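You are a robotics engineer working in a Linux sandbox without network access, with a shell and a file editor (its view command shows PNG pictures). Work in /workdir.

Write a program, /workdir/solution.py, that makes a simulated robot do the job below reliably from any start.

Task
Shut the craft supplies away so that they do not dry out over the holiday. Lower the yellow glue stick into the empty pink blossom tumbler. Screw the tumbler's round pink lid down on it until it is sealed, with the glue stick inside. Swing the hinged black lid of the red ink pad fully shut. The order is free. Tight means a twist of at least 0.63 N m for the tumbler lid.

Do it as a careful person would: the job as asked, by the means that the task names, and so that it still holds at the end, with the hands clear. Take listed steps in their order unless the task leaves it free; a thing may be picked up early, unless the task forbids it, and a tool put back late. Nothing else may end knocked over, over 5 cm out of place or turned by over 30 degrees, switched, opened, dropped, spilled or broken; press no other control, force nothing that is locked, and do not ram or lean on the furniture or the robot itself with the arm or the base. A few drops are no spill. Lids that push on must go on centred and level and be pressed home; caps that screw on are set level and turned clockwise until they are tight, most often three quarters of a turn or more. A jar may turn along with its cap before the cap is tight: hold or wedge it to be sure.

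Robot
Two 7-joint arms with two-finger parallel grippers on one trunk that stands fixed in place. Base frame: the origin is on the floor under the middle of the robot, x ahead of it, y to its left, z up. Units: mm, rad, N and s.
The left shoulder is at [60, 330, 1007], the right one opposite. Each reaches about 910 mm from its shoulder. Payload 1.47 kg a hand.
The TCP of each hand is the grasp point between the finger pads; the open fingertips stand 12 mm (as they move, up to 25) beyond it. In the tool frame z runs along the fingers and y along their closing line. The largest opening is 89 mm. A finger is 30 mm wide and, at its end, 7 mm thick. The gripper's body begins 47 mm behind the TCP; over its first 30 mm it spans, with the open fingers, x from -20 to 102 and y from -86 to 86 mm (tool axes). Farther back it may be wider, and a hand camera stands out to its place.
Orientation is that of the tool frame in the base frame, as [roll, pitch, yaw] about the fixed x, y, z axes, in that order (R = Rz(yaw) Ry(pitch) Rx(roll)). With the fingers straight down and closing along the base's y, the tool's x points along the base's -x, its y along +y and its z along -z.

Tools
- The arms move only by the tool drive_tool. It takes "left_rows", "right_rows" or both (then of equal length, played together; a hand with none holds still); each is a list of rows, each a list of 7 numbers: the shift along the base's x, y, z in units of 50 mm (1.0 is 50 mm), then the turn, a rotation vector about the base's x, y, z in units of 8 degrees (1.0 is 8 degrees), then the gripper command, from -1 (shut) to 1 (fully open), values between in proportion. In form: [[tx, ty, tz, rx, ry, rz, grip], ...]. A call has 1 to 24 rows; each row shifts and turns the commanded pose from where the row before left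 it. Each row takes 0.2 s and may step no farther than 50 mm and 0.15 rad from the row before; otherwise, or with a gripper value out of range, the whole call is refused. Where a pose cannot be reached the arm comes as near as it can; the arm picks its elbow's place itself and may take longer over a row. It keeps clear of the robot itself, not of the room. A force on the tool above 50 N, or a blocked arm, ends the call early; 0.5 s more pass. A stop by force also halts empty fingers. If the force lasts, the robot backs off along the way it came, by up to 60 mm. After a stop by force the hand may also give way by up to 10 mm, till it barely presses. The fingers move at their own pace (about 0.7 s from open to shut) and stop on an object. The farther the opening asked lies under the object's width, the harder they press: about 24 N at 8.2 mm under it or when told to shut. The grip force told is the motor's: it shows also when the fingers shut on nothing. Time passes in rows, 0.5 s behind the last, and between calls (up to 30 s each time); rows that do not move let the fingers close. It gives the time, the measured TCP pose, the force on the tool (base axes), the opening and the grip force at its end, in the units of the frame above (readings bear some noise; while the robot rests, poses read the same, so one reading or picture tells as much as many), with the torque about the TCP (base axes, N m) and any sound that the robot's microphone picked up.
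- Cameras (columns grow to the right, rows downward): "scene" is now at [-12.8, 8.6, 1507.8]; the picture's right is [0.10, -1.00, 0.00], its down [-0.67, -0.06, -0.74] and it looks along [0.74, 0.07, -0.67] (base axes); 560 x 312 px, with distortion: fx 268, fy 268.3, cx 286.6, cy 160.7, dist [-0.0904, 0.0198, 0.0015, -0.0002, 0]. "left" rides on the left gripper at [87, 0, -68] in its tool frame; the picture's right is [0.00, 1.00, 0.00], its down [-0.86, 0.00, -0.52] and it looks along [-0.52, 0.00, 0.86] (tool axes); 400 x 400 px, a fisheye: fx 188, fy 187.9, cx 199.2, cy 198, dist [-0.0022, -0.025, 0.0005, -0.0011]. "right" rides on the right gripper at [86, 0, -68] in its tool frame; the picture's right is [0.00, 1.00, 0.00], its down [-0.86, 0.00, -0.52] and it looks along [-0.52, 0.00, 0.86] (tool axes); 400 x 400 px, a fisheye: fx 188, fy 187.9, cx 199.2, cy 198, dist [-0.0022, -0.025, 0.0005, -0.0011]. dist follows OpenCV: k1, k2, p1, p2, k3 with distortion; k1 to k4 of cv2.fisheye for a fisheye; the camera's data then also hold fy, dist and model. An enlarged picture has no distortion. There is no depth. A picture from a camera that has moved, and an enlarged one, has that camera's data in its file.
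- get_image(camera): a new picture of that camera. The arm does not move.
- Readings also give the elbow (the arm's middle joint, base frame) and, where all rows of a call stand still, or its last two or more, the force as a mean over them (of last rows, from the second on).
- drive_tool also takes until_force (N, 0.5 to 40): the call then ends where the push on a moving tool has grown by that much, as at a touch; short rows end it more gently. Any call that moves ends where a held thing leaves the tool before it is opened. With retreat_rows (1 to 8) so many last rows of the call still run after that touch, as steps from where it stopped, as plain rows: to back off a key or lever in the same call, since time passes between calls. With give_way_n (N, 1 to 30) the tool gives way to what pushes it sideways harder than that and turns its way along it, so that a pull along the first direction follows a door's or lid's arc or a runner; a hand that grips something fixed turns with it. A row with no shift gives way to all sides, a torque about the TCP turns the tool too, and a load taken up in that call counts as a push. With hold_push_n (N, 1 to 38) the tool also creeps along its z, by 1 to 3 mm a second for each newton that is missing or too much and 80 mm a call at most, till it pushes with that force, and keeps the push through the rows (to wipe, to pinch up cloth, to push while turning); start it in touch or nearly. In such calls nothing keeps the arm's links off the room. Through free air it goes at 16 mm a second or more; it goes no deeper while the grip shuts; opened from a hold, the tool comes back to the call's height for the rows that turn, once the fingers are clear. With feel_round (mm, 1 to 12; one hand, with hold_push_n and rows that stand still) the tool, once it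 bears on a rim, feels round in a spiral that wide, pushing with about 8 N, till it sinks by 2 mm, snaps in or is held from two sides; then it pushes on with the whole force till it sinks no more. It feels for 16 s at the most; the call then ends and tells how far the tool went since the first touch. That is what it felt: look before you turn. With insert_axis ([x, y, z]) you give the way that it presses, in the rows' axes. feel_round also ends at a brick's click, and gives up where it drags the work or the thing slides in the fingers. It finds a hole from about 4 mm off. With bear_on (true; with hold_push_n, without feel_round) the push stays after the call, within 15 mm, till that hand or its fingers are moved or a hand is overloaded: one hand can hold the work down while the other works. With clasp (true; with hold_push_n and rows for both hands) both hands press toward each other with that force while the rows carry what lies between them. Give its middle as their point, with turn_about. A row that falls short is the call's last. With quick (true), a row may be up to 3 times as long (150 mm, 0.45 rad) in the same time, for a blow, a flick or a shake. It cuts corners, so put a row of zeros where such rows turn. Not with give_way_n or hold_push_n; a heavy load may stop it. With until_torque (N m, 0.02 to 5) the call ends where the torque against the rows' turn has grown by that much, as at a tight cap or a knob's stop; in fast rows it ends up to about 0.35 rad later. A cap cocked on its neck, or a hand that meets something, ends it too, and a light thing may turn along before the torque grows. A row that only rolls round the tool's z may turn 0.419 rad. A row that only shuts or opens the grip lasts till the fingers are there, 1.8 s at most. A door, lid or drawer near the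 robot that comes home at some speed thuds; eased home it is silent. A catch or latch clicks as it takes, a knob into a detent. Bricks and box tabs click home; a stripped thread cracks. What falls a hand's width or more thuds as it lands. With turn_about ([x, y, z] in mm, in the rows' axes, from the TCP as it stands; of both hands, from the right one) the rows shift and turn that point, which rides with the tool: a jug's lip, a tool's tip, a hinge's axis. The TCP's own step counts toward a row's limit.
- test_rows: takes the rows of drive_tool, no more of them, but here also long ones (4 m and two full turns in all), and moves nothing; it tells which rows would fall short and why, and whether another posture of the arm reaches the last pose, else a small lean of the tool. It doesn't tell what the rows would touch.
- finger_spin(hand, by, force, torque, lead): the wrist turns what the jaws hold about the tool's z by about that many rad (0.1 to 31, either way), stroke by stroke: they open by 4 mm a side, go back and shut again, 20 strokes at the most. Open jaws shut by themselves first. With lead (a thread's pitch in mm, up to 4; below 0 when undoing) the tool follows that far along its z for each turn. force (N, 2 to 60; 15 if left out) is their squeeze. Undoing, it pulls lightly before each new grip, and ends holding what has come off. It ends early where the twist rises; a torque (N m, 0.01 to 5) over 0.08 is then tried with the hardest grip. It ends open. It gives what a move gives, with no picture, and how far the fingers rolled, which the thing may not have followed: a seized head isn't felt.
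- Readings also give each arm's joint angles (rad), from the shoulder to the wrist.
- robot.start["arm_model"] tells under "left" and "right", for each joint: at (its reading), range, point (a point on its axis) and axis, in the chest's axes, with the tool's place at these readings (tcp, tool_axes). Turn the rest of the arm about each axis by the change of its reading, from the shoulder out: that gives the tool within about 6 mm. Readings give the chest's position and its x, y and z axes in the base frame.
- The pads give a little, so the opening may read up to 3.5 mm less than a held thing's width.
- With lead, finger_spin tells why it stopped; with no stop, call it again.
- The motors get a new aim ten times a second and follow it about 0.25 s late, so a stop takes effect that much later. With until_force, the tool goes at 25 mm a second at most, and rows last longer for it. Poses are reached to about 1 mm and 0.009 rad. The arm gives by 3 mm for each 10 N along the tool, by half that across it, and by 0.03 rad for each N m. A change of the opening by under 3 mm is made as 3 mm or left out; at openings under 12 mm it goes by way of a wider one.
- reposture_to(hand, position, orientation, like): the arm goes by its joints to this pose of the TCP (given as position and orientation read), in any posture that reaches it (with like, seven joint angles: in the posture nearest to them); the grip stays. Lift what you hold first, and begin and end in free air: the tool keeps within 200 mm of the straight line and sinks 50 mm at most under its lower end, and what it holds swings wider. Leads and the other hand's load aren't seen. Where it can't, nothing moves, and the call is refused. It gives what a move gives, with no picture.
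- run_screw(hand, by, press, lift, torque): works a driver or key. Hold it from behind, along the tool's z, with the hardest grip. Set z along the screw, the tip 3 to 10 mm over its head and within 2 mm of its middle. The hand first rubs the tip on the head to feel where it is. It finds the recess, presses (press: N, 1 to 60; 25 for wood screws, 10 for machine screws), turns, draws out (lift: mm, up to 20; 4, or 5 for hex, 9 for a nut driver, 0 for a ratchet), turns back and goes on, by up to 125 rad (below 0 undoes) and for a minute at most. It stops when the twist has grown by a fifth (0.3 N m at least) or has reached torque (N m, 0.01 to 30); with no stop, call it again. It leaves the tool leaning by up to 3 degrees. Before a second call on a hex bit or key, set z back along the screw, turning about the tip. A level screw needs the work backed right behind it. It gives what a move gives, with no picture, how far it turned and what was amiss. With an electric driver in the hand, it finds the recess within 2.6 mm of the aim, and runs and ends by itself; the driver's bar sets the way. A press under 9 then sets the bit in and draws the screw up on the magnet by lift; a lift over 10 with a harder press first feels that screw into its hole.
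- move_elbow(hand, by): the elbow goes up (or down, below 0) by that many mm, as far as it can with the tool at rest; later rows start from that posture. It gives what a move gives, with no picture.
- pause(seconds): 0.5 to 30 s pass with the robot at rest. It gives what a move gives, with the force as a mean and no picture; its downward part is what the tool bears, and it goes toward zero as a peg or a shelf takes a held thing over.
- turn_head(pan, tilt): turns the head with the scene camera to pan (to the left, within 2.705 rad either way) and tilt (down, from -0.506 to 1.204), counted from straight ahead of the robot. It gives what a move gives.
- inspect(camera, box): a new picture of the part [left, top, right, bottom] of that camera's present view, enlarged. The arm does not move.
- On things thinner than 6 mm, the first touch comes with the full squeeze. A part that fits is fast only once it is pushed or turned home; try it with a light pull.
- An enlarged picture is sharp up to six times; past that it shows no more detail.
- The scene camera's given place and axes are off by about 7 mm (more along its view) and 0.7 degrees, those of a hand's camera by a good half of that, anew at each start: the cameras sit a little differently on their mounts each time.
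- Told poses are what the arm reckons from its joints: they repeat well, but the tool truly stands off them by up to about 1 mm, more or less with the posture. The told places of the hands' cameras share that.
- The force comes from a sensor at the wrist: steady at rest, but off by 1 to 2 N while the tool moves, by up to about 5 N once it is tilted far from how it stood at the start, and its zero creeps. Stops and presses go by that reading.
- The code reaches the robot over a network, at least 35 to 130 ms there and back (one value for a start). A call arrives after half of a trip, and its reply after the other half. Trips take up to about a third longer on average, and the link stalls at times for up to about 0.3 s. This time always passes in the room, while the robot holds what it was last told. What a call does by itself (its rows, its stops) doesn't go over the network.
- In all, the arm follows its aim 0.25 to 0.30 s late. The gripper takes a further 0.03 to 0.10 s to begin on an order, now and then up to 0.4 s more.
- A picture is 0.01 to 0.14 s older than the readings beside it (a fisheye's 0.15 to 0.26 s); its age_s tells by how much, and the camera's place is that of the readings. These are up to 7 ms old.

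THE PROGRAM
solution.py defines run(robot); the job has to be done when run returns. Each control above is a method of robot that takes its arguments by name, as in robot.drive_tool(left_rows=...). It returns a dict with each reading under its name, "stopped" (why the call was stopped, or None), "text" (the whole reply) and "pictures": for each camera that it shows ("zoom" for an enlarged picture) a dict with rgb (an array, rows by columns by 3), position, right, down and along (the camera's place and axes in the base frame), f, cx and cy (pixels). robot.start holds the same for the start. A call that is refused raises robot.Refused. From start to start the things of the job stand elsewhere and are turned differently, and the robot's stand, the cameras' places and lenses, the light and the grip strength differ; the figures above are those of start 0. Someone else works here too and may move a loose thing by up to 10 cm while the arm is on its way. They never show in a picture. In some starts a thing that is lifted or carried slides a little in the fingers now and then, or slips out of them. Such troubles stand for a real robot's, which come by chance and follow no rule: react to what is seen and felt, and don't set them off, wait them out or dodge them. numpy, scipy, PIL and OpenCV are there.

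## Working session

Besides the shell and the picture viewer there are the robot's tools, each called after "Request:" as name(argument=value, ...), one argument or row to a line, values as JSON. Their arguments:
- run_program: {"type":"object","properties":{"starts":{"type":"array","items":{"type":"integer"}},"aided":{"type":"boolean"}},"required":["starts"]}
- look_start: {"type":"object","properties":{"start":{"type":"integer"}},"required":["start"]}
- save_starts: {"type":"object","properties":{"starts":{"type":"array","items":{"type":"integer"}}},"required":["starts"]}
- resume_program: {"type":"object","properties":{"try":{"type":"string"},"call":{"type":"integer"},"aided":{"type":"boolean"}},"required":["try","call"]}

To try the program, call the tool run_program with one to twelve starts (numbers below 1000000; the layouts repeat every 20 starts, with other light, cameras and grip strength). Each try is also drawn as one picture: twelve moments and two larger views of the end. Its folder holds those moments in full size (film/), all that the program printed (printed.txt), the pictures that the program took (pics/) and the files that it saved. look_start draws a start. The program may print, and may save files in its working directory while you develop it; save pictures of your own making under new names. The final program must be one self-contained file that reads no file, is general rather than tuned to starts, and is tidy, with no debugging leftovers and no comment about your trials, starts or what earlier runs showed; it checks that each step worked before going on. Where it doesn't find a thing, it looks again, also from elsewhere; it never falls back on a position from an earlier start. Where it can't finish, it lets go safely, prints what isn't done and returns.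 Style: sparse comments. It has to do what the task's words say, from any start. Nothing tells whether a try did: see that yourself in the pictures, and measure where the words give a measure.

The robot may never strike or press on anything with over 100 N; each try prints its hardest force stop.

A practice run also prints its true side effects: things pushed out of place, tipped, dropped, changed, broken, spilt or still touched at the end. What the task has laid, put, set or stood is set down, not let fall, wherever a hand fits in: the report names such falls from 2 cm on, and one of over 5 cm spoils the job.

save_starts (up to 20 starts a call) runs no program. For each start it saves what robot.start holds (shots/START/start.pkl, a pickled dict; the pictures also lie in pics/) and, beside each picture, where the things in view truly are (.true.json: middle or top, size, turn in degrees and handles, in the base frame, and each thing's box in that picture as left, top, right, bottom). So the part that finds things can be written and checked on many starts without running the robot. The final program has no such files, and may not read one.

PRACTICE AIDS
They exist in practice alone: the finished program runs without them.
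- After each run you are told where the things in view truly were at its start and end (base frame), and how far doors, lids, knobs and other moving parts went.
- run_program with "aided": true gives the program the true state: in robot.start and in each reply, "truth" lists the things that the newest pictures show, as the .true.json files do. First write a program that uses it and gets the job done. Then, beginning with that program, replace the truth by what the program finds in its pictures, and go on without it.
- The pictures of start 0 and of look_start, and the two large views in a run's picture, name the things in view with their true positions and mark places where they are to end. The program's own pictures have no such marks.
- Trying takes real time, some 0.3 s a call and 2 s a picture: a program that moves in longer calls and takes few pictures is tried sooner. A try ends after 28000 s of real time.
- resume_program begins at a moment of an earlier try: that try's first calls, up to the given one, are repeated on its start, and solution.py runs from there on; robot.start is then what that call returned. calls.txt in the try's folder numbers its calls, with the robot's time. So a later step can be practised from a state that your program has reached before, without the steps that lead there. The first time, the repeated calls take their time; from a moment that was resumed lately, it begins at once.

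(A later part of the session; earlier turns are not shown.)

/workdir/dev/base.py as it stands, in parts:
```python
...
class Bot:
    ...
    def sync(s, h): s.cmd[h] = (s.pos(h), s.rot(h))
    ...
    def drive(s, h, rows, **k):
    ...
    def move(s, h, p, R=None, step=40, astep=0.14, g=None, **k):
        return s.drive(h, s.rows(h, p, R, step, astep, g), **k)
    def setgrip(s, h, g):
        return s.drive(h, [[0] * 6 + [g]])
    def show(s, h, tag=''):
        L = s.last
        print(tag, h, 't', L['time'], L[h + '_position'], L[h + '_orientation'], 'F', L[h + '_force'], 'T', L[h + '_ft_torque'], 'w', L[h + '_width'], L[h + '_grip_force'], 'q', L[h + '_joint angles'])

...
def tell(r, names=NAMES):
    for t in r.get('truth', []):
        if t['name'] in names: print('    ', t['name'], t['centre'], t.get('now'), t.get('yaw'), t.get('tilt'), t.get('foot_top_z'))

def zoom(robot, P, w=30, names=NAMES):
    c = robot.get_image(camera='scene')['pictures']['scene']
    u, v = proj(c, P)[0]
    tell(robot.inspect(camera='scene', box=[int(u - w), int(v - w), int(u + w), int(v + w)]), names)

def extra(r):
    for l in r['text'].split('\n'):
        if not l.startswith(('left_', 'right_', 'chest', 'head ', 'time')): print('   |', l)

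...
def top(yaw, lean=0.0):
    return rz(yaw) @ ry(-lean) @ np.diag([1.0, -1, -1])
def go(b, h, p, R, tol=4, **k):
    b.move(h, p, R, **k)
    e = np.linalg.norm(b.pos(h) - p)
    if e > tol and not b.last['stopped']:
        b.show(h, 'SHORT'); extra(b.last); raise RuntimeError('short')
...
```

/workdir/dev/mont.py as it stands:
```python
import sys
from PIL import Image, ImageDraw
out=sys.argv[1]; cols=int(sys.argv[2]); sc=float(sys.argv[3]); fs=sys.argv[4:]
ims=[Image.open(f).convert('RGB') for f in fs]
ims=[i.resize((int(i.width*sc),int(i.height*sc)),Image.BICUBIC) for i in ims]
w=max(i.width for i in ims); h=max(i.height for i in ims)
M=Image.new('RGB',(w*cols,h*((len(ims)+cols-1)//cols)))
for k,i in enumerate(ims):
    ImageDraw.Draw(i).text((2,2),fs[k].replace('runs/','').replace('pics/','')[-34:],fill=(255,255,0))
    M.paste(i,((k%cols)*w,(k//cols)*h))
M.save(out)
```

Request:
run_program(
  starts=[5],
  aided=true,
)

```text
start 5: the program ran to its end; ended at 60 s after 54 calls; force stops 0; side effects: tumbler is still touched; tumbler/cap is still touched; picture: runs/006_start5/film.png
truly, at the start (base frame, mm): glue stick middle [620.0, 20.0, 788.0], turned -90.0 degrees; tumbler top [640.0, -100.0, 744.0], turned -90.0 degrees; blossom tumbler middle [640.0, -100.0, 811.0], turned -90.0 degrees; ink pad lid middle [634.0, 150.0, 784.0], turned to 100.6 degrees (shut 0.0, open 180.0); tumbler lid middle [600.0, -250.0, 751.0], turned -90.0 degrees
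truly, at the end (base frame, mm): blossom tumbler middle [640.0, -100.0, 811.0], turned -90.0 degrees; ink pad lid middle [634.0, 150.0, 784.0], turned to 100.6 degrees (shut 0.0, open 180.0); tumbler lid middle [600.0, -252.0, 910.0], turned -90.0 degrees; left desk drawer middle [649.0, -29.0, 653.0], slid to 0.0 (shut 0.0, open 330.0); white postcard middle [800.0, -100.0, 740.0], turned -84.0 degrees; pink postcard middle [790.0, 80.0, 740.0], turned -95.0 degrees; coral felt pen cap middle [795.0, -295.0, 746.0], turned -87.0 degrees; ink pad middle [584.0, 150.0, 747.0], turned -90.0 degrees; rose highlighter cap middle [791.0, -314.0, 746.0], turned -83.0 degrees; pale pink highlighter cap middle [794.0, -329.0, 745.0], turned -82.0 degrees; brown gel pen middle [830.0, -337.0, 745.0], turned -81.0 degrees; coral felt pen middle [851.0, -292.0, 745.0], turned -87.0 degrees; blue wave pen middle [828.0, -349.0, 745.0], turned -84.0 degrees; eraser middle [940.0, -190.0, 746.0], turned -20.0 degrees; lilac puffy sticker middle [765.0, 208.0, 741.0], turned -90.0 degrees; blossom notebook middle [834.0, -446.0, 747.0], turned -81.0 degrees
truly, parts that move: ink pad lid turns from 0 (shut) to 180 (open) degrees: 100.6 at the start, 100.6 to 100.6 on the way, 100.6 at the end; left desk drawer slides from 0 (shut) to 330 (open) mm: 0 at the start, 0 to 0 on the way, 0 at the end; brown gel pen tip slides from 0 (shut) to 4 (open) mm: -0 at the start, -0 to -0 on the way, -0 at the end; brown gel pen clip turns from 0 (shut) to 12 (open) degrees: -0 at the start, -0 to -0 on the way, -0 at the end
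.0, -250.0, 751.0] None -90.0 0 [740.0, 763.0]
     glue stick [639.0, -100.0, 792.0] None -85.0 0 [744.0, 841.0]
     blossom tumbler [640.0, -100.0, 811.0] None -90.0 0 [740.0, 882.0]
     tumbler lid [600.0, -250.0, 751.0] None -90.0 0 [740.0, 763.0]
gripped right t 45.8 [600.8, -251.1, 759.2] [-3.142, 0.007, 2.754] F [0.2, 0.0, 0.3] T [0.0, 0.04, 0.0] w 86.7 27.7 q [-0.18, 0.583, 0.346, 1.923, -0.309, 0.679, -2.4]
     glue stick [639.0, -100.0, 792.0] None -85.0 0 [744.0, 841.0]
     blossom tumbler [640.0, -100.0, 811.0] None -90.0 0 [740.0, 882.0]
     tumbler lid [600.0, -251.0, 752.0] None -90.0 0 [740.0, 763.0]
 right t 47.4 [600.6, -252.3, 917.9] [-3.142, 0.007, 2.754] F [0.0, 0.0, -0.5] T [0.01, 0.01, -0.01] w 86.7 28.2 q [-0.251, 0.319, 0.443, 1.812, -0.161, 1.04, -2.501]
     glue stick [639.0, -100.0, 792.0] None -85.0 0 [744.0, 841.0]
     blossom tumbler [640.0, -100.0, 811.0] None -90.0 0 [740.0, 882.0]
     tumbler lid [600.0, -252.0, 910.0] None -90.0 0 [899.0, 922.0]
     glue stick [639.0, -100.0, 792.0] None -85.0 0 [744.0, 841.0]
     blossom tumbler [640.0, -100.0, 811.0] None -90.0 0 [740.0, 882.0]
     tumbler lid [600.0, -252.0, 910.0] None -90.0 0 [899.0, 922.0]
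ik True [ 0.54 -0.04  0.06  2.55 -2.33  1.11  2.71]
repost left t 51.5 [559.1, 149.3, 999.9] [-2.391, -1.571, -0.648] F [0.2, -0.2, 0.4] T [0.01, 0.05, 0.05] w 88.7 0.0 q [0.447, -0.035, 0.159, 2.555, -2.332, 1.108, 2.71]
 left t 54.0 [533.8, -72.3, 946.9] [1.196, -1.571, 1.697] F [-0.1, 0.0, 0.3] T [0.02, 0.03, 0.0] w 88.7 0.1 q [0.691, 0.349, 0.232, 2.243, -2.419, 1.183, 2.719]
 left t 55.5 [534.1, -72.0, 798.0] [-0.251, -1.571, -3.14] F [0.3, 0.0, 0.5] T [0.03, 0.08, -0.03] w 88.7 0.1 q [0.731, 0.777, 0.209, 2.126, -2.513, 1.457, 2.876]
 left t 58.3 [635.5, -98.7, 796.7] [1.293, -1.571, 1.597] F [0.2, -0.1, 0.3] T [0.03, 0.03, 0.0] w 88.7 0.1 q [0.653, 0.93, 0.162, 1.766, -2.615, 1.237, 2.805]
gripped left t 60.1 [635.4, -98.7, 796.8] [-2.121, -1.571, -1.273] F [0.2, -0.1, 0.4] T [0.07, 0.01, -0.01] w 70.8 28.1 q [0.653, 0.93, 0.162, 1.766, -2.615, 1.237, 2.805]
     glue stick [639.0, -100.0, 793.0] None -85.0 0 [744.0, 841.0]
     blossom tumbler [640.0, -100.0, 811.0] None -90.0 0 [740.0, 882.0]
     tumbler lid [600.0, -252.0, 910.0] None -90.0 0 [899.0, 922.0]
```

```bash
cd /workdir; D=$(ls -d runs/* | tail -1); cut -c1-200 $D/printed.txt | sed -n 8,36p; ls $D/pics/*.png | xargs -n1 basename | tr '\n' ' '
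```

```text
gripped right t 16.5 [619.9, 20.1, 849.3] [3.141, 0.0, 0.298] F [0.1, 0.1, 0.1] T [0.02, 0.04, 0.01] w 24.9 27.8 q [0.45, 0.785, 0.166, 1.25, -0.129, 1.117, 0.326]
     glue stick [620.0, 20.0, 789.0] None -90.0 0 [740.0, 837.0]
     blossom tumbler [640.0, -100.0, 811.0] None -90.0 0 [740.0, 882.0]
     tumbler lid [600.0, -250.0, 751.0] None -90.0 0 [740.0, 763.0]
 right t 17.7 [620.3, 20.2, 899.3] [3.141, 0.002, 0.298] F [0.4, 0.0, -0.9] T [0.0, 0.07, -0.01] w 24.9 27.8 q [0.454, 0.745, 0.169, 1.173, -0.12, 1.234, 0.321]
 right t 19.1 [599.8, -9.2, 1005.3] [3.141, 0.0, 0.298] F [0.1, 0.0, -0.4] T [0.0, 0.02, 0.0] w 24.9 27.9 q [0.422, 0.572, 0.176, 1.15, -0.096, 1.426, 0.288]
 right t 21.3 [639.8, -99.7, 1004.3] [3.141, 0.0, 0.298] F [0.2, -0.1, -0.2] T [0.02, 0.04, -0.01] w 24.9 27.7 q [0.283, 0.552, 0.145, 1.183, -0.077, 1.412, 0.12]
 right t 23.8 [639.5, -99.6, 915.1] [3.141, 0.0, 0.298] F [0.1, 0.1, -0.5] T [0.0, 0.03, 0.01] w 24.9 27.3 q [0.276, 0.574, 0.14, 1.403, -0.082, 1.169, 0.127]
 right t 27.8 [640.4, -99.4, 858.0] [-3.14, -0.005, 0.297] F [0.4, -0.4, 0.3] T [0.03, 0.05, 0.0] w 24.9 28.1 q [0.276, 0.627, 0.134, 1.487, -0.091, 1.028, 0.134]
   | right joints allow a turn about the tool's z of: [3.316, -3.491]
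   | stopped in row 17 (right hand): the force on the tool changed by as much as was asked; the commanded pose now lies on the row's line, as far along as the tool got
     glue stick [641.0, -100.0, 797.0] None -90.0 0 [748.0, 846.0]
     blossom tumbler [640.0, -100.0, 811.0] None -90.0 0 [740.0, 882.0]
     tumbler lid [600.0, -250.0, 751.0] None -90.0 0 [740.0, 763.0]
 right t 29.0 [640.3, -99.1, 858.1] [-3.14, -0.005, 0.297] F [0.3, -0.5, 0.1] T [0.05, 0.04, 0.01] w 24.9 27.8 q [0.276, 0.627, 0.134, 1.487, -0.091, 1.028, 0.134]
opened right t 30.8 [640.0, -99.4, 860.9] [3.138, 0.005, 0.305] F [0.1, -0.7, 1.8] T [0.07, 0.03, 0.0] w 29.3 0.1 q [0.278, 0.632, 0.134, 1.47, -0.094, 1.052, 0.127]
   | right joints allow a turn about the tool's z of: [3.316, -3.491]
     glue stick [641.0, -100.0, 793.0] None -85.0 3 [744.0, 842.0]
     blossom tumbler [640.0, -100.0, 811.0] None -90.0 0 [740.0, 882.0]
     tumbler lid [600.0, -250.0, 751.0] None -90.0 0 [740.0, 763.0]
 right t 33.5 [639.6, -99.1, 970.3] [3.136, 0.005, 0.307] F [0.1, -0.1, 0.0] T [0.01, 0.02, -0.01] w 29.3 0.1 q [0.283, 0.557, 0.141, 1.272, -0.08, 1.325, 0.117]
     glue stick [639.0, -100.0, 792.0] None -85.0 0 [744.0, 841.0]
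     blossom tumbler [640.0, -100.0, 811.0] None -90.0 0 [740.0, 882.0]
     tumbler lid [600.0, -250.0, 751.0] None -90.0 0 [740.0, 763.0]
 right t 37.8 [600.0, -250.2, 949.0] [-3.142, 0.007, 2.756] F [0.1, -0.1, -0.1] T [0.02, 0.04, 0.0] w 88.7 0.1 q [-0.239, 0.286, 0.436, 1.761, -0.138, 1.117, -2.513]
 right t 40.8 [600.2, -250.7, 783.2] [-3.142, 0.007, 2.754] F [0.3, 0.0, 0.1] T [0.0, 0.05, 0.0] w 88.7 0.1 q [-0.192, 0.532, 0.365, 1.925, -0.281, 0.728, -2.417]
 right t 44.0 [600.7, -251.2, 758.8] [-3.142, 0.007, 2.754] F [0.1, 0.0, 0.2] T [0.0, 0.03, 0.0] w 88.7 0.0 q [-0.18, 0.585, 0.346, 1.923, -0.309, 0.679, -2.4]
   | right joints allow a turn about the tool's z of: [6.283, -1.047]
     glue stick [639.0, -100.0, 792.0] None -85.0 0 [744.0, 841.0]
000_left.png 000_right.png 000_scene.png 010_scene.png 011_zoom.png 012_right.png 014_right.png 016_right.png 019_right.png 022_right.png 024_scene.png 025_zoom.png 026_right.png 030_scene.png 031_zoom.png 033_right.png 038_zoom.png 041_zoom.png 042_scene.png 043_zoom.png 045_zoom.png 047_zoom.png 048_scene.png 049_zoom.png 054_left.png 056_left.png 059_left.png 060_scene.png 061_zoom.png 
```

```bash
cd /workdir; P=runs/006_start5/pics; python3 dev/mont.py pics/a.png 4 1.0 $P/012_right.png $P/019_right.png $P/022_right.png $P/026_right.png $P/033_right.png $P/038_zoom.png $P/041_zoom.png $P/047_zoom.png $P/05[469]_left.png;  python3 dev/mont.py pics/b.png 2 1.4 $P/025_zoom.png $P/043_zoom.png $P/049_zoom.png $P/061_zoom.png
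```

```text
(no output)
```

View /workdir/pics/a.png

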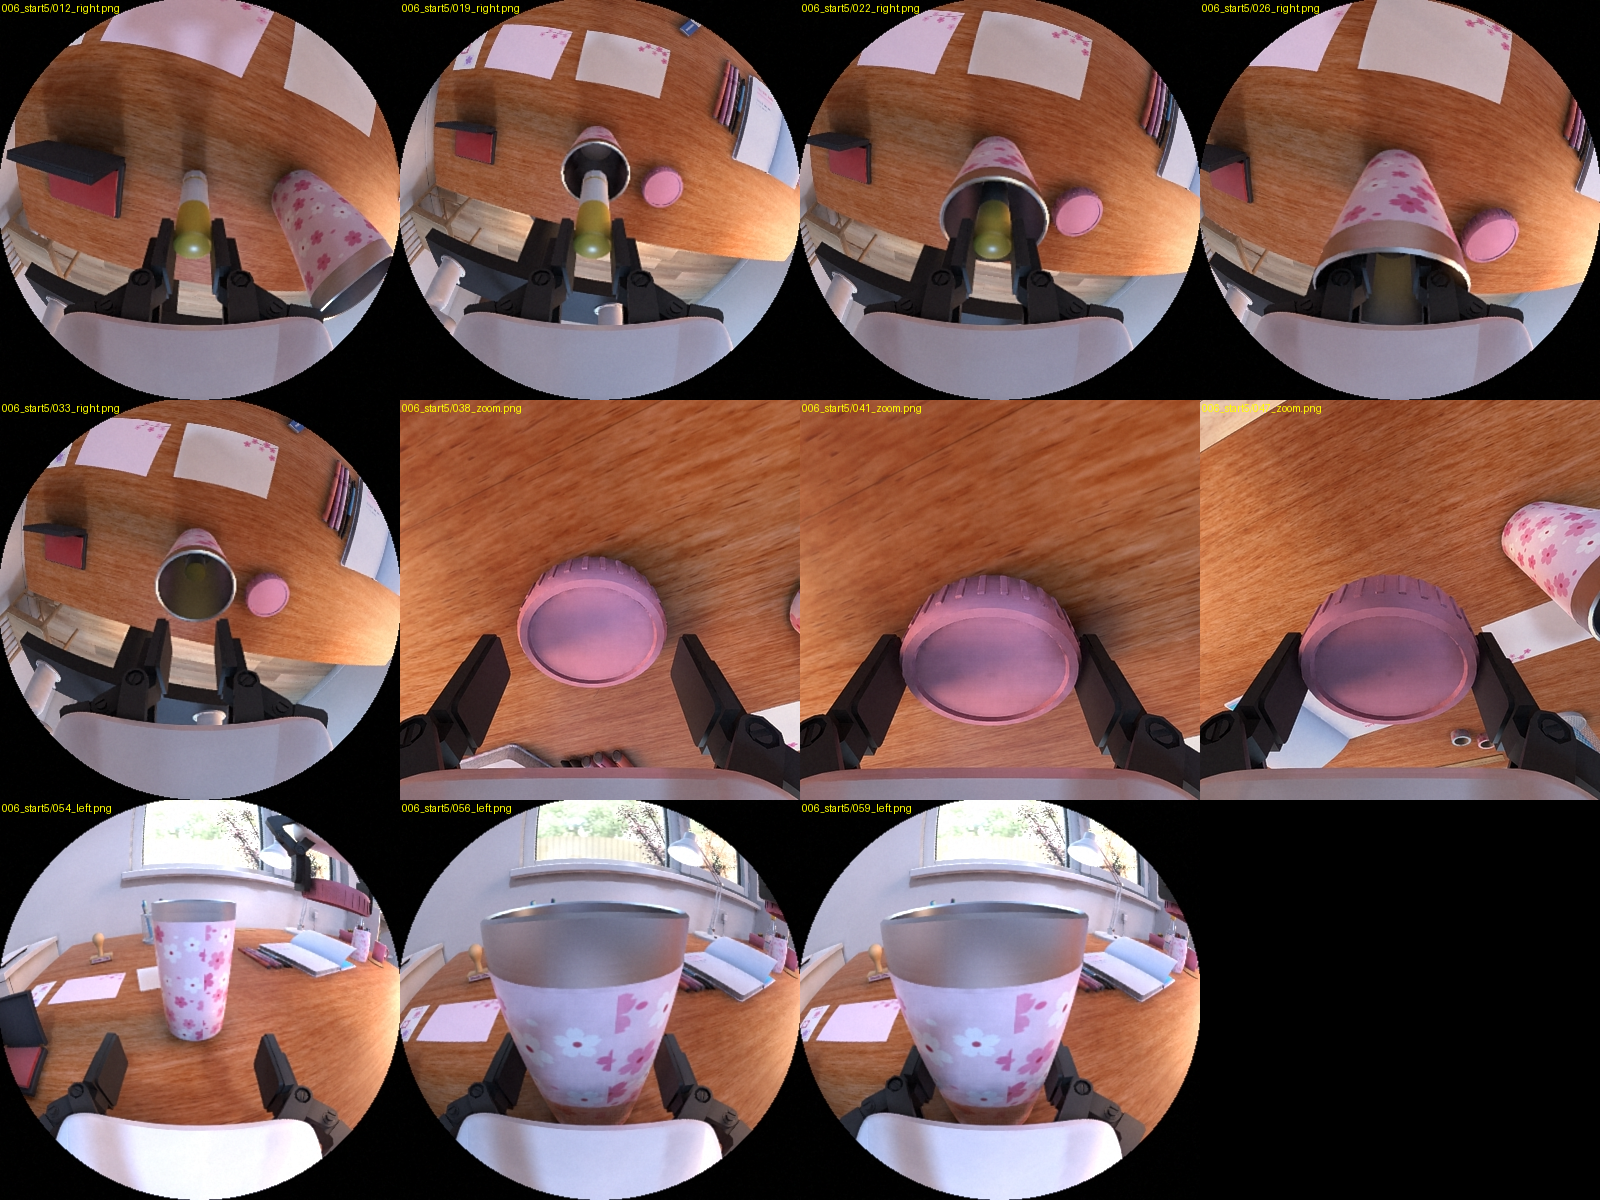

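View /workdir/pics/b.png

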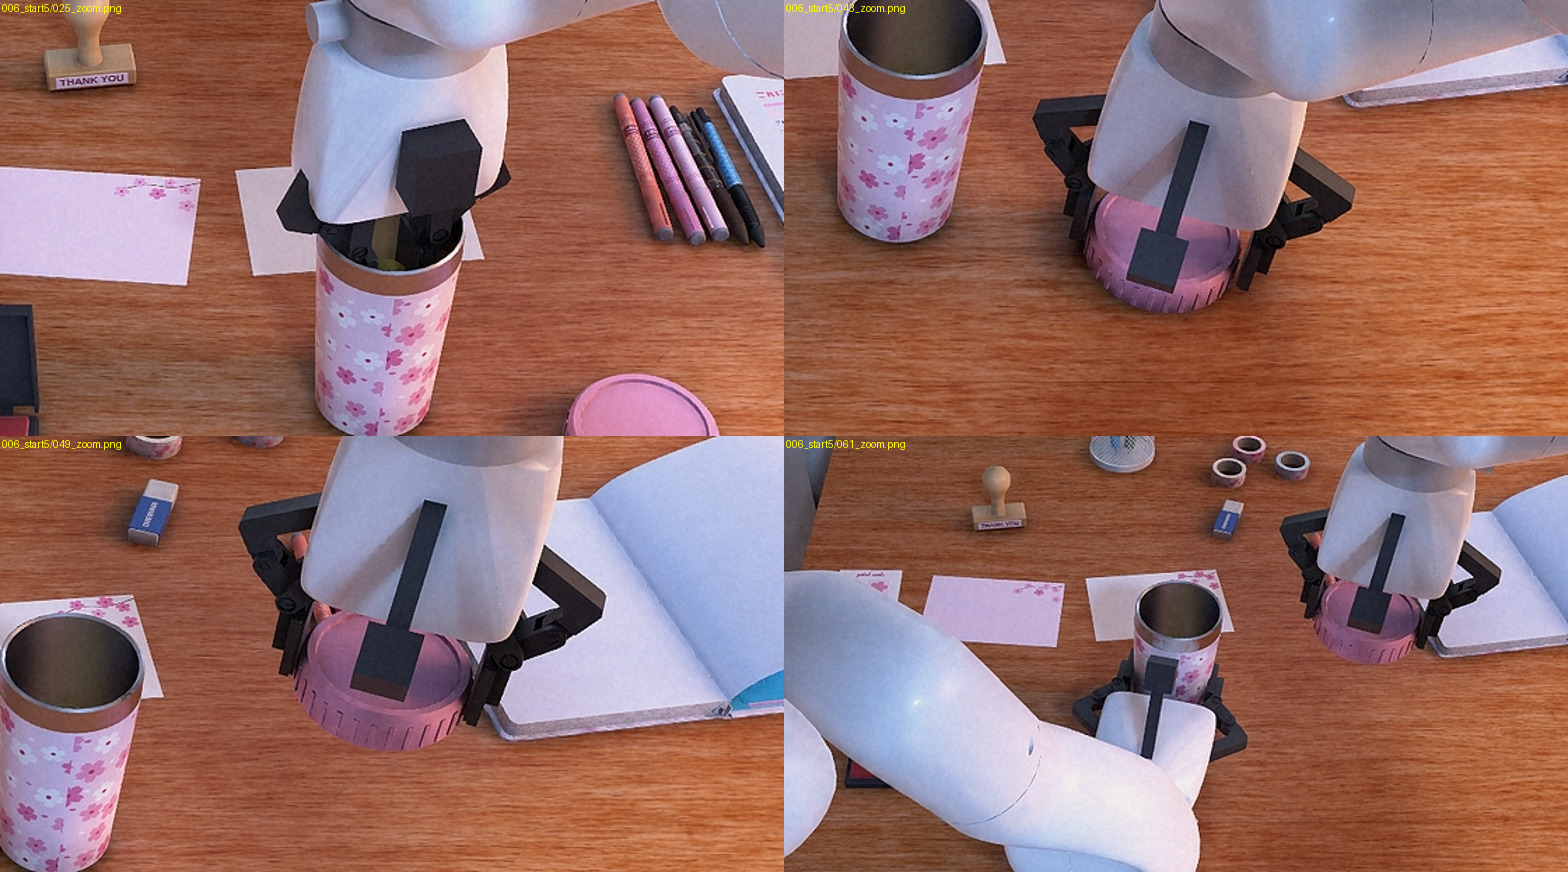

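```bash
cd /workdir; cat dev/base.py > solution.py; cat >> solution.py <<'EOF'

def run(robot):
    b = Bot(robot)
    b.last = robot.pause(seconds=0.5); b.sync('left'); b.sync('right'); b.grip = {'left': -1.0, 'right': -1.0}
    N = ('blossom tumbler', 'tumbler lid')
    R = top(0.15 + 2.6); h = 'right'
    go(b, h, [640, -100, 920], R); b.show(h); extra(b.last); robot.get_image(camera='left'); robot.get_image(camera='right')
    b.move(h, [640, -100, 870], R, step=3, until_force=4); b.show(h); b.show('left'); extra(b.last); tell(robot.get_image(camera='left'), N)
    for k in range(12):
        b.drive(h, [[0, 0, 0, 0, 0, -0.75, -1]] * 4, hold_push_n=6, until_torque=0.3); b.show(h, k); b.show('left'); extra(b.last); tell(robot.get_image(camera='left'), N)
        if b.last['stopped']: break
    zoom(robot, [640, -100, 850], 40, N)
EOF
```

```text
(no output)
```

Request:
resume_program(
  try="006_start5",
  call=54,
  aided=true,
)

```text
start 5: the program ran to its end; ended at 84 s after 32 calls; force stops 0; side effects: tumbler is still touched; tumbler/cap is still touched; picture: runs/007_start5/film.png
truly, at the start (base frame, mm): glue stick middle [620.0, 20.0, 788.0], turned -90.0 degrees; tumbler top [640.0, -100.0, 744.0], turned -90.0 degrees; blossom tumbler middle [640.0, -100.0, 811.0], turned -90.0 degrees; ink pad lid middle [634.0, 150.0, 784.0], turned to 100.6 degrees (shut 0.0, open 180.0); tumbler lid middle [600.0, -250.0, 751.0], turned -90.0 degrees
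truly, at the end (base frame, mm): blossom tumbler middle [640.0, -100.0, 811.0], turned -91.0 degrees; tumbler lid middle [640.0, -100.0, 880.0], turned -18.0 degrees; left desk drawer middle [649.0, -29.0, 653.0], slid to 0.0 (shut 0.0, open 330.0); white postcard middle [800.0, -100.0, 740.0], turned -84.0 degrees; pink postcard middle [790.0, 80.0, 740.0], turned -95.0 degrees; coral felt pen cap middle [795.0, -295.0, 746.0], turned -87.0 degrees; ink pad middle [584.0, 150.0, 747.0], turned -90.0 degrees; rose highlighter cap middle [791.0, -314.0, 746.0], turned -83.0 degrees; pale pink highlighter cap middle [794.0, -329.0, 745.0], turned -82.0 degrees; brown gel pen tip middle [771.0, -346.0, 746.0], slid to -0.0 (shut 0.0, open 4.0); coral felt pen middle [851.0, -292.0, 745.0], turned -87.0 degrees; rose highlighter middle [847.0, -307.0, 745.0], turned -83.0 degrees; brown gel pen middle [830.0, -337.0, 745.0], turned -81.0 degrees; pale pink highlighter middle [850.0, -322.0, 745.0], turned -82.0 degrees; blue wave pen middle [828.0, -349.0, 745.0], turned -84.0 degrees; eraser middle [940.0, -190.0, 746.0], turned -20.0 degrees
truly, parts that move: ink pad lid turns from 0 (shut) to 180 (open) degrees: 100.6 at the start, 100.6 to 100.6 on the way, 100.6 at the end; left desk drawer slides from 0 (shut) to 330 (open) mm: 0 at the start, 0 to 0 on the way, 0 at the end; brown gel pen tip slides from 0 (shut) to 4 (open) mm: -0 at the start, -0 to -0 on the way, -0 at the end
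 right joints allow a turn about the tool's z of: [2.269, -4.363]
     blossom tumbler [641.0, -100.0, 811.0] None -91.0 0 [740.0, 883.0]
     tumbler lid [641.0, -100.0, 882.0] None 78.0 0 [870.0, 893.0]
8 right t 79.2 [640.1, -98.8, 888.9] [-3.141, -0.005, -1.02] F [-2.0, 0.1, 5.6] T [-0.09, 0.11, 0.07] w 86.7 28.0 q [0.527, 0.602, -0.195, 1.443, 0.119, 1.108, 1.332]
 left t 79.2 [635.9, -98.5, 796.3] [-0.45, -1.571, -2.943] F [2.8, 0.4, 0.4] T [0.02, -0.04, -0.04] w 70.5 27.4 q [0.653, 0.934, 0.161, 1.765, -2.618, 1.239, 2.806]
   | right joints allow a turn about the tool's z of: [1.92, -4.712]
     blossom tumbler [640.0, -100.0, 811.0] None -91.0 0 [740.0, 882.0]
     tumbler lid [640.0, -100.0, 881.0] None 54.0 0 [870.0, 893.0]
9 right t 80.7 [640.3, -98.5, 888.6] [-3.142, -0.005, -1.437] F [-1.7, 0.2, 5.4] T [-0.04, 0.15, 0.08] w 86.7 27.9 q [0.579, 0.613, -0.269, 1.436, 0.166, 1.115, 1.723]
 left t 80.7 [635.8, -98.5, 796.2] [2.836, -1.571, 0.054] F [2.4, 0.3, 0.5] T [0.0, -0.02, -0.03] w 70.5 27.1 q [0.653, 0.934, 0.161, 1.765, -2.618, 1.239, 2.808]
   | right joints allow a turn about the tool's z of: [1.571, -5.236]
     blossom tumbler [640.0, -100.0, 811.0] None -91.0 0 [740.0, 882.0]
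     tumbler lid [640.0, -100.0, 881.0] None 30.0 0 [869.0, 892.0]
10 right t 82.1 [640.5, -98.3, 888.3] [3.142, -0.004, -1.853] F [-1.9, 0.1, 4.9] T [-0.05, 0.1, 0.08] w 86.7 28.0 q [0.63, 0.625, -0.339, 1.433, 0.215, 1.122, 2.11]
 left t 82.1 [635.8, -98.5, 796.2] [2.611, -1.571, 0.279] F [2.3, 0.4, 0.4] T [0.09, -0.07, -0.06] w 70.5 27.2 q [0.653, 0.932, 0.161, 1.765, -2.618, 1.239, 2.808]
   | right joints allow a turn about the tool's z of: [1.047, -5.585]
     blossom tumbler [640.0, -100.0, 811.0] None -91.0 0 [740.0, 882.0]
     tumbler lid [640.0, -100.0, 881.0] None 6.0 0 [869.0, 892.0]
11 right t 83.7 [640.7, -98.7, 888.0] [3.141, 0.002, -2.272] F [0.3, 0.6, 4.5] T [-0.04, 0.06, 0.08] w 86.7 27.8 q [0.681, 0.634, -0.41, 1.436, 0.267, 1.124, 2.499]
 left t 83.7 [635.7, -98.5, 796.3] [2.004, -1.571, 0.885] F [1.6, 0.6, 0.5] T [0.08, 0.06, -0.08] w 70.5 27.1 q [0.653, 0.932, 0.161, 1.766, -2.618, 1.237, 2.806]
   | right joints allow a turn about the tool's z of: [0.698, -6.109]
     blossom tumbler [640.0, -100.0, 811.0] None -91.0 0 [740.0, 882.0]
     tumbler lid [640.0, -100.0, 880.0] None -18.0 0 [869.0, 892.0]
     blossom tumbler [640.0, -100.0, 811.0] None -91.0 0 [740.0, 882.0]
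     tumbler lid [640.0, -100.0, 880.0] None -18.0 0 [869.0, 892.0]
```

```bash
cd /workdir; D=$(ls -d runs/* | tail -1); cut -c1-150 $D/printed.txt | head -50; ls $D/pics/*.png | xargs -n1 basename | tr '\n' ' '
```

```text
 right t 62.9 [640.5, -99.4, 920.5] [3.136, 0.0, 2.753] F [-0.1, 0.2, -0.4] T [-0.02, -0.01, -0.01] w 86.7 27.8 q [0.044, 0.613, 0.463, 1.388, -0.276,
   | right joints allow a turn about the tool's z of: [5.585, -1.047]
 right t 66.2 [640.6, -100.2, 891.5] [3.14, 0.002, 2.753] F [-0.3, 0.0, 0.5] T [-0.1, -0.04, 0.0] w 86.7 28.1 q [0.044, 0.637, 0.454, 1.436, -0.291, 1
 left t 66.2 [635.4, -98.7, 796.2] [-2.564, -1.571, -0.828] F [0.5, -0.1, 0.3] T [0.04, 0.15, -0.01] w 70.5 27.6 q [0.653, 0.93, 0.162, 1.766, -2.613,
   | right joints allow a turn about the tool's z of: [5.76, -1.047]
   | stopped in row 13 (right hand): the force on the tool changed by as much as was asked; the commanded pose now lies on the row's line, as far alon
     blossom tumbler [640.0, -100.0, 811.0] None -91.0 0 [740.0, 882.0]
     tumbler lid [640.0, -100.0, 884.0] None -90.0 0 [872.0, 895.0]
0 right t 67.6 [640.8, -100.3, 891.1] [3.141, 0.002, 2.335] F [-2.0, -1.3, 5.9] T [-0.03, 0.16, 0.07] w 86.7 28.0 q [0.098, 0.627, 0.38, 1.433, -0.244
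 left t 67.6 [635.6, -98.6, 796.1] [-0.464, -1.571, -2.93] F [0.6, 0.0, 0.4] T [0.02, 0.03, -0.11] w 70.5 27.3 q [0.651, 0.93, 0.162, 1.766, -2.618, 1
   | right joints allow a turn about the tool's z of: [5.236, -1.396]
     blossom tumbler [640.0, -100.0, 811.0] None -91.0 0 [740.0, 882.0]
     tumbler lid [640.0, -100.0, 883.0] None -114.0 0 [872.0, 895.0]
1 right t 69.0 [640.8, -100.1, 890.8] [-3.14, 0.0, 1.918] F [-2.1, -2.1, 4.5] T [-0.04, 0.19, 0.08] w 86.7 27.9 q [0.148, 0.618, 0.309, 1.431, -0.195,
 left t 69.0 [635.8, -98.5, 796.2] [-1.064, -1.571, -2.328] F [1.1, 0.7, 0.3] T [-0.04, -0.04, -0.11] w 70.5 27.6 q [0.651, 0.93, 0.162, 1.766, -2.618
   | right joints allow a turn about the tool's z of: [4.887, -1.92]
     blossom tumbler [640.0, -100.0, 811.0] None -91.0 0 [740.0, 882.0]
     tumbler lid [640.0, -99.0, 883.0] None -138.0 0 [871.0, 895.0]
2 right t 70.5 [640.2, -100.2, 890.5] [3.142, 0.0, 1.49] F [-2.8, -1.7, 4.8] T [0.02, 0.02, 0.08] w 86.7 27.3 q [0.202, 0.606, 0.236, 1.438, -0.148, 1
 left t 70.5 [635.8, -98.4, 796.1] [1.742, -1.571, 1.148] F [1.3, 0.8, 0.3] T [-0.04, 0.14, -0.06] w 70.5 26.7 q [0.651, 0.932, 0.161, 1.766, -2.618, 
   | right joints allow a turn about the tool's z of: [4.538, -2.269]
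     blossom tumbler [640.0, -100.0, 811.0] None -91.0 0 [740.0, 882.0]
     tumbler lid [640.0, -100.0, 883.0] None -162.0 0 [871.0, 894.0]
3 right t 72.0 [640.1, -100.0, 890.3] [-3.14, 0.0, 1.078] F [-2.5, -1.2, 5.0] T [-0.02, 0.08, 0.08] w 86.7 27.5 q [0.255, 0.599, 0.164, 1.44, -0.101, 
 left t 72.0 [635.9, -98.4, 796.2] [2.407, -1.571, 0.483] F [1.9, 0.8, 0.3] T [-0.05, 0.02, -0.08] w 70.5 27.2 q [0.651, 0.93, 0.162, 1.766, -2.618, 1
   | right joints allow a turn about the tool's z of: [4.014, -2.618]
     blossom tumbler [640.0, -100.0, 811.0] None -91.0 0 [740.0, 882.0]
     tumbler lid [640.0, -99.0, 882.0] None 174.0 0 [871.0, 894.0]
4 right t 73.4 [640.0, -99.8, 890.1] [-3.14, -0.004, 0.658] F [-3.6, -1.3, 5.1] T [-0.03, 0.12, 0.09] w 86.7 28.2 q [0.307, 0.592, 0.093, 1.447, -0.05
 left t 73.4 [636.0, -98.4, 796.4] [-0.571, -1.571, -2.822] F [2.3, 0.9, 0.5] T [0.0, 0.17, -0.06] w 70.5 27.0 q [0.651, 0.93, 0.162, 1.765, -2.616, 1
   | right joints allow a turn about the tool's z of: [3.665, -3.142]
     blossom tumbler [641.0, -100.0, 811.0] None -91.0 0 [740.0, 882.0]
     tumbler lid [641.0, -100.0, 882.0] None 150.0 0 [871.0, 894.0]
5 right t 74.8 [640.0, -99.5, 889.7] [-3.142, -0.003, 0.241] F [-3.7, -1.5, 6.1] T [-0.06, 0.05, 0.08] w 86.7 27.9 q [0.363, 0.59, 0.021, 1.447, -0.01
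 left t 74.8 [636.1, -98.4, 796.4] [2.567, -1.569, 0.323] F [2.5, 0.9, 0.5] T [-0.04, 0.16, -0.07] w 70.5 27.6 q [0.649, 0.93, 0.162, 1.765, -2.618, 1
   | right joints allow a turn about the tool's z of: [3.142, -3.491]
     blossom tumbler [641.0, -100.0, 811.0] None -91.0 0 [740.0, 883.0]
     tumbler lid [641.0, -100.0, 882.0] None 126.0 0 [870.0, 894.0]
6 right t 76.3 [640.0, -99.2, 889.5] [-3.142, -0.005, -0.179] F [-3.0, -0.3, 4.5] T [-0.05, 0.05, 0.07] w 86.7 27.9 q [0.419, 0.59, -0.052, 1.449, 0.0
 left t 76.3 [636.1, -98.4, 796.4] [2.88, -1.571, 0.01] F [2.5, 0.4, 0.5] T [0.04, 0.13, -0.03] w 70.5 27.7 q [0.651, 0.93, 0.162, 1.765, -2.616, 1.23
   | right joints allow a turn about the tool's z of: [2.793, -4.014]
     blossom tumbler [641.0, -100.0, 811.0] None -91.0 0 [740.0, 882.0]
     tumbler lid [641.0, -100.0, 882.0] None 102.0 0 [870.0, 894.0]
7 right t 77.8 [640.3, -99.0, 889.2] [3.14, 0.0, -0.599] F [-2.8, -0.2, 4.7] T [-0.05, 0.0, 0.09] w 86.7 27.8 q [0.471, 0.6, -0.124, 1.436, 0.075, 1.1
 left t 77.8 [636.2, -98.5, 796.5] [0.007, -1.571, 2.883] F [3.5, 0.4, 0.5] T [0.0, 0.11, -0.05] w 70.5 27.3 q [0.651, 0.93, 0.161, 1.765, -2.616, 1.2
   | right joints allow a turn about the tool's z of: [2.269, -4.363]
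     blossom tumbler [641.0, -100.0, 811.0] None -91.0 0 [740.0, 883.0]
     tumbler lid [641.0, -100.0, 882.0] None 78.0 0 [870.0, 893.0]
8 right t 79.2 [640.1, -98.8, 888.9] [-3.141, -0.005, -1.02] F [-2.0, 0.1, 5.6] T [-0.09, 0.11, 0.07] w 86.7 28.0 q [0.527, 0.602, -0.195, 1.443, 0.11
 left t 79.2 [635.9, -98.5, 796.3] [-0.45, -1.571, -2.943] F [2.8, 0.4, 0.4] T [0.02, -0.04, -0.04] w 70.5 27.4 q [0.653, 0.934, 0.161, 1.765, -2.618,
064_zoom.png 067_left.png 068_right.png 071_left.png 073_left.png 075_left.png 077_left.png 080_left.png 082_left.png 084_left.png 086_left.png 089_left.png 091_left.png 093_left.png 095_left.png 098_left.png 099_scene.png 100_zoom.png 
```

```bash
cd /workdir; tail -3 runs/007_start5/calls.txt; cat dev/base.py > solution.py; cat >> solution.py <<'EOF'

def run(robot):
    b = Bot(robot)
    b.last = robot.pause(seconds=0.5); b.sync('left'); b.sync('right'); b.grip = {'left': -1.0, 'right': -1.0}
    N = ('blossom tumbler', 'tumbler lid'); h = 'right'
    b.setgrip(h, 1); b.show(h, 'open'); tell(robot.get_image(camera='left'), N)
    for k in range(2):
        b.drive(h, [[0, 0, 0, 0, 0, 2, 1]] * 7); b.show(h, 'back'); tell(robot.get_image(camera='left'), N)
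    b.setgrip(h, -1); b.show(h, 'shut'); tell(robot.get_image(camera='left'), N)
    for k in range(9):
        b.drive(h, [[0, 0, 0, 0, 0, -0.5, -1]] * 6, hold_push_n=6, until_torque=0.25); b.show(h, k); extra(b.last); tell(robot.get_image(camera='left'), N)
        if b.last['stopped']: break
    for k in range(14):
        b.drive(h, [[0, 0, 0, 0, 0, -0.125, -1]] * 2); b.show(h, k); b.show('left'); extra(b.last); tell(robot.get_image(camera='left'), N)
        if b.last['stopped']: break
    zoom(robot, [640, -100, 850], 40, N)
EOF
```

```text
84 83.8 s get_image
85 83.8 s get_image
86 83.9 s inspect
```

Request:
resume_program(
  try="007_start5",
  call=86,
  aided=true,
)

```text
start 5: the program ran to its end; ended at 112 s after 45 calls; force stops 0; side effects: tumbler is still touched; tumbler/cap is still touched; picture: runs/008_start5/film.png
truly, at the start (base frame, mm): glue stick middle [620.0, 20.0, 788.0], turned -90.0 degrees; tumbler top [640.0, -100.0, 744.0], turned -90.0 degrees; blossom tumbler middle [640.0, -100.0, 811.0], turned -90.0 degrees; ink pad lid middle [634.0, 150.0, 784.0], turned to 100.6 degrees (shut 0.0, open 180.0); tumbler lid middle [600.0, -250.0, 751.0], turned -90.0 degrees
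truly, at the end (base frame, mm): blossom tumbler middle [640.0, -99.0, 811.0], turned -107.0 degrees; ink pad lid middle [634.0, 150.0, 784.0], turned to 100.6 degrees (shut 0.0, open 180.0); tumbler lid middle [640.0, -99.0, 880.0], turned -98.0 degrees; left desk drawer middle [649.0, -29.0, 653.0], slid to 0.0 (shut 0.0, open 330.0); white postcard middle [800.0, -100.0, 740.0], turned -84.0 degrees; pink postcard middle [790.0, 80.0, 740.0], turned -95.0 degrees; coral felt pen cap middle [795.0, -295.0, 746.0], turned -87.0 degrees; ink pad middle [584.0, 150.0, 747.0], turned -90.0 degrees; rose highlighter cap middle [791.0, -314.0, 746.0], turned -83.0 degrees; pale pink highlighter cap middle [794.0, -329.0, 745.0], turned -82.0 degrees; brown gel pen tip middle [771.0, -346.0, 746.0], slid to -0.0 (shut 0.0, open 4.0); coral felt pen middle [851.0, -292.0, 745.0], turned -87.0 degrees; rose highlighter middle [847.0, -307.0, 745.0], turned -83.0 degrees; brown gel pen middle [830.0, -337.0, 745.0], turned -81.0 degrees; pale pink highlighter middle [850.0, -322.0, 745.0], turned -82.0 degrees; blue wave pen middle [828.0, -349.0, 745.0], turned -84.0 degrees
truly, parts that move: ink pad lid turns from 0 (shut) to 180 (open) degrees: 100.6 at the start, 100.6 to 100.6 on the way, 100.6 at the end; left desk drawer slides from 0 (shut) to 330 (open) mm: 0 at the start, 0 to 0 on the way, 0 at the end; brown gel pen tip slides from 0 (shut) to 4 (open) mm: -0 at the start, -0 to -0 on the way, -0 at the end
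nts allow a turn about the tool's z of: [3.316, -3.491]
     blossom tumbler [640.0, -100.0, 811.0] None -99.0 0 [740.0, 882.0]
     tumbler lid [640.0, -100.0, 880.0] None -90.0 0 [868.0, 891.0]
10 right t 109.1 [639.6, -99.4, 884.6] [-3.14, -0.007, 0.333] F [-0.7, 0.0, 0.0] T [0.03, 0.0, 0.77] w 86.7 27.3 q [0.33, 0.592, 0.065, 1.461, -0.038, 1.084, 0.068]
 left t 109.1 [636.0, -98.1, 795.8] [-2.45, -1.571, -0.978] F [1.5, 0.8, 0.1] T [0.01, 0.02, -0.82] w 71.6 27.9 q [0.646, 0.923, 0.152, 1.778, -2.662, 1.223, 2.831]
   | right joints allow a turn about the tool's z of: [3.316, -3.491]
     blossom tumbler [640.0, -99.0, 811.0] None -100.0 0 [740.0, 882.0]
     tumbler lid [640.0, -100.0, 880.0] None -92.0 0 [868.0, 891.0]
11 right t 110.2 [639.4, -99.3, 884.6] [-3.14, -0.007, 0.29] F [-1.0, -0.1, 0.3] T [-0.02, 0.0, 0.7] w 86.7 27.7 q [0.337, 0.592, 0.056, 1.463, -0.035, 1.082, 0.11]
 left t 110.2 [636.0, -98.1, 795.6] [-2.147, -1.571, -1.278] F [1.3, 0.9, 0.0] T [0.01, -0.02, -0.7] w 71.9 27.9 q [0.646, 0.925, 0.154, 1.777, -2.658, 1.225, 2.829]
   | right joints allow a turn about the tool's z of: [3.142, -3.491]
     blossom tumbler [640.0, -99.0, 811.0] None -103.0 0 [740.0, 882.0]
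     tumbler lid [640.0, -99.0, 880.0] None -94.0 0 [868.0, 891.0]
12 right t 111.2 [639.9, -99.2, 884.7] [3.142, -0.003, 0.255] F [-0.7, -0.4, 0.1] T [0.0, -0.01, 0.61] w 86.7 28.0 q [0.34, 0.595, 0.051, 1.456, -0.031, 1.087, 0.141]
 left t 111.2 [636.1, -98.0, 795.6] [-2.934, -1.571, -0.489] F [1.4, 1.0, 0.0] T [-0.01, 0.0, -0.63] w 71.9 27.7 q [0.646, 0.925, 0.154, 1.777, -2.655, 1.225, 2.829]
   | right joints allow a turn about the tool's z of: [3.142, -3.491]
     blossom tumbler [640.0, -99.0, 811.0] None -105.0 0 [740.0, 882.0]
     tumbler lid [641.0, -99.0, 880.0] None -96.0 0 [868.0, 892.0]
13 right t 112.3 [639.4, -99.0, 884.7] [-3.142, -0.002, 0.218] F [-1.2, -0.3, 0.4] T [0.02, 0.01, 0.57] w 86.7 28.1 q [0.346, 0.593, 0.044, 1.456, -0.028, 1.089, 0.176]
 left t 112.3 [636.2, -98.0, 795.6] [0.236, -1.571, 2.627] F [1.7, 0.8, 0.0] T [-0.01, 0.02, -0.56] w 71.9 28.3 q [0.646, 0.927, 0.154, 1.775, -2.653, 1.225, 2.827]
   | right joints allow a turn about the tool's z of: [3.142, -3.491]
     blossom tumbler [640.0, -99.0, 811.0] None -107.0 0 [740.0, 883.0]
     tumbler lid [640.0, -99.0, 880.0] None -98.0 0 [868.0, 892.0]
     blossom tumbler [640.0, -99.0, 811.0] None -107.0 0 [740.0, 883.0]
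     tumbler lid [640.0, -99.0, 880.0] None -98.0 0 [868.0, 892.0]
```

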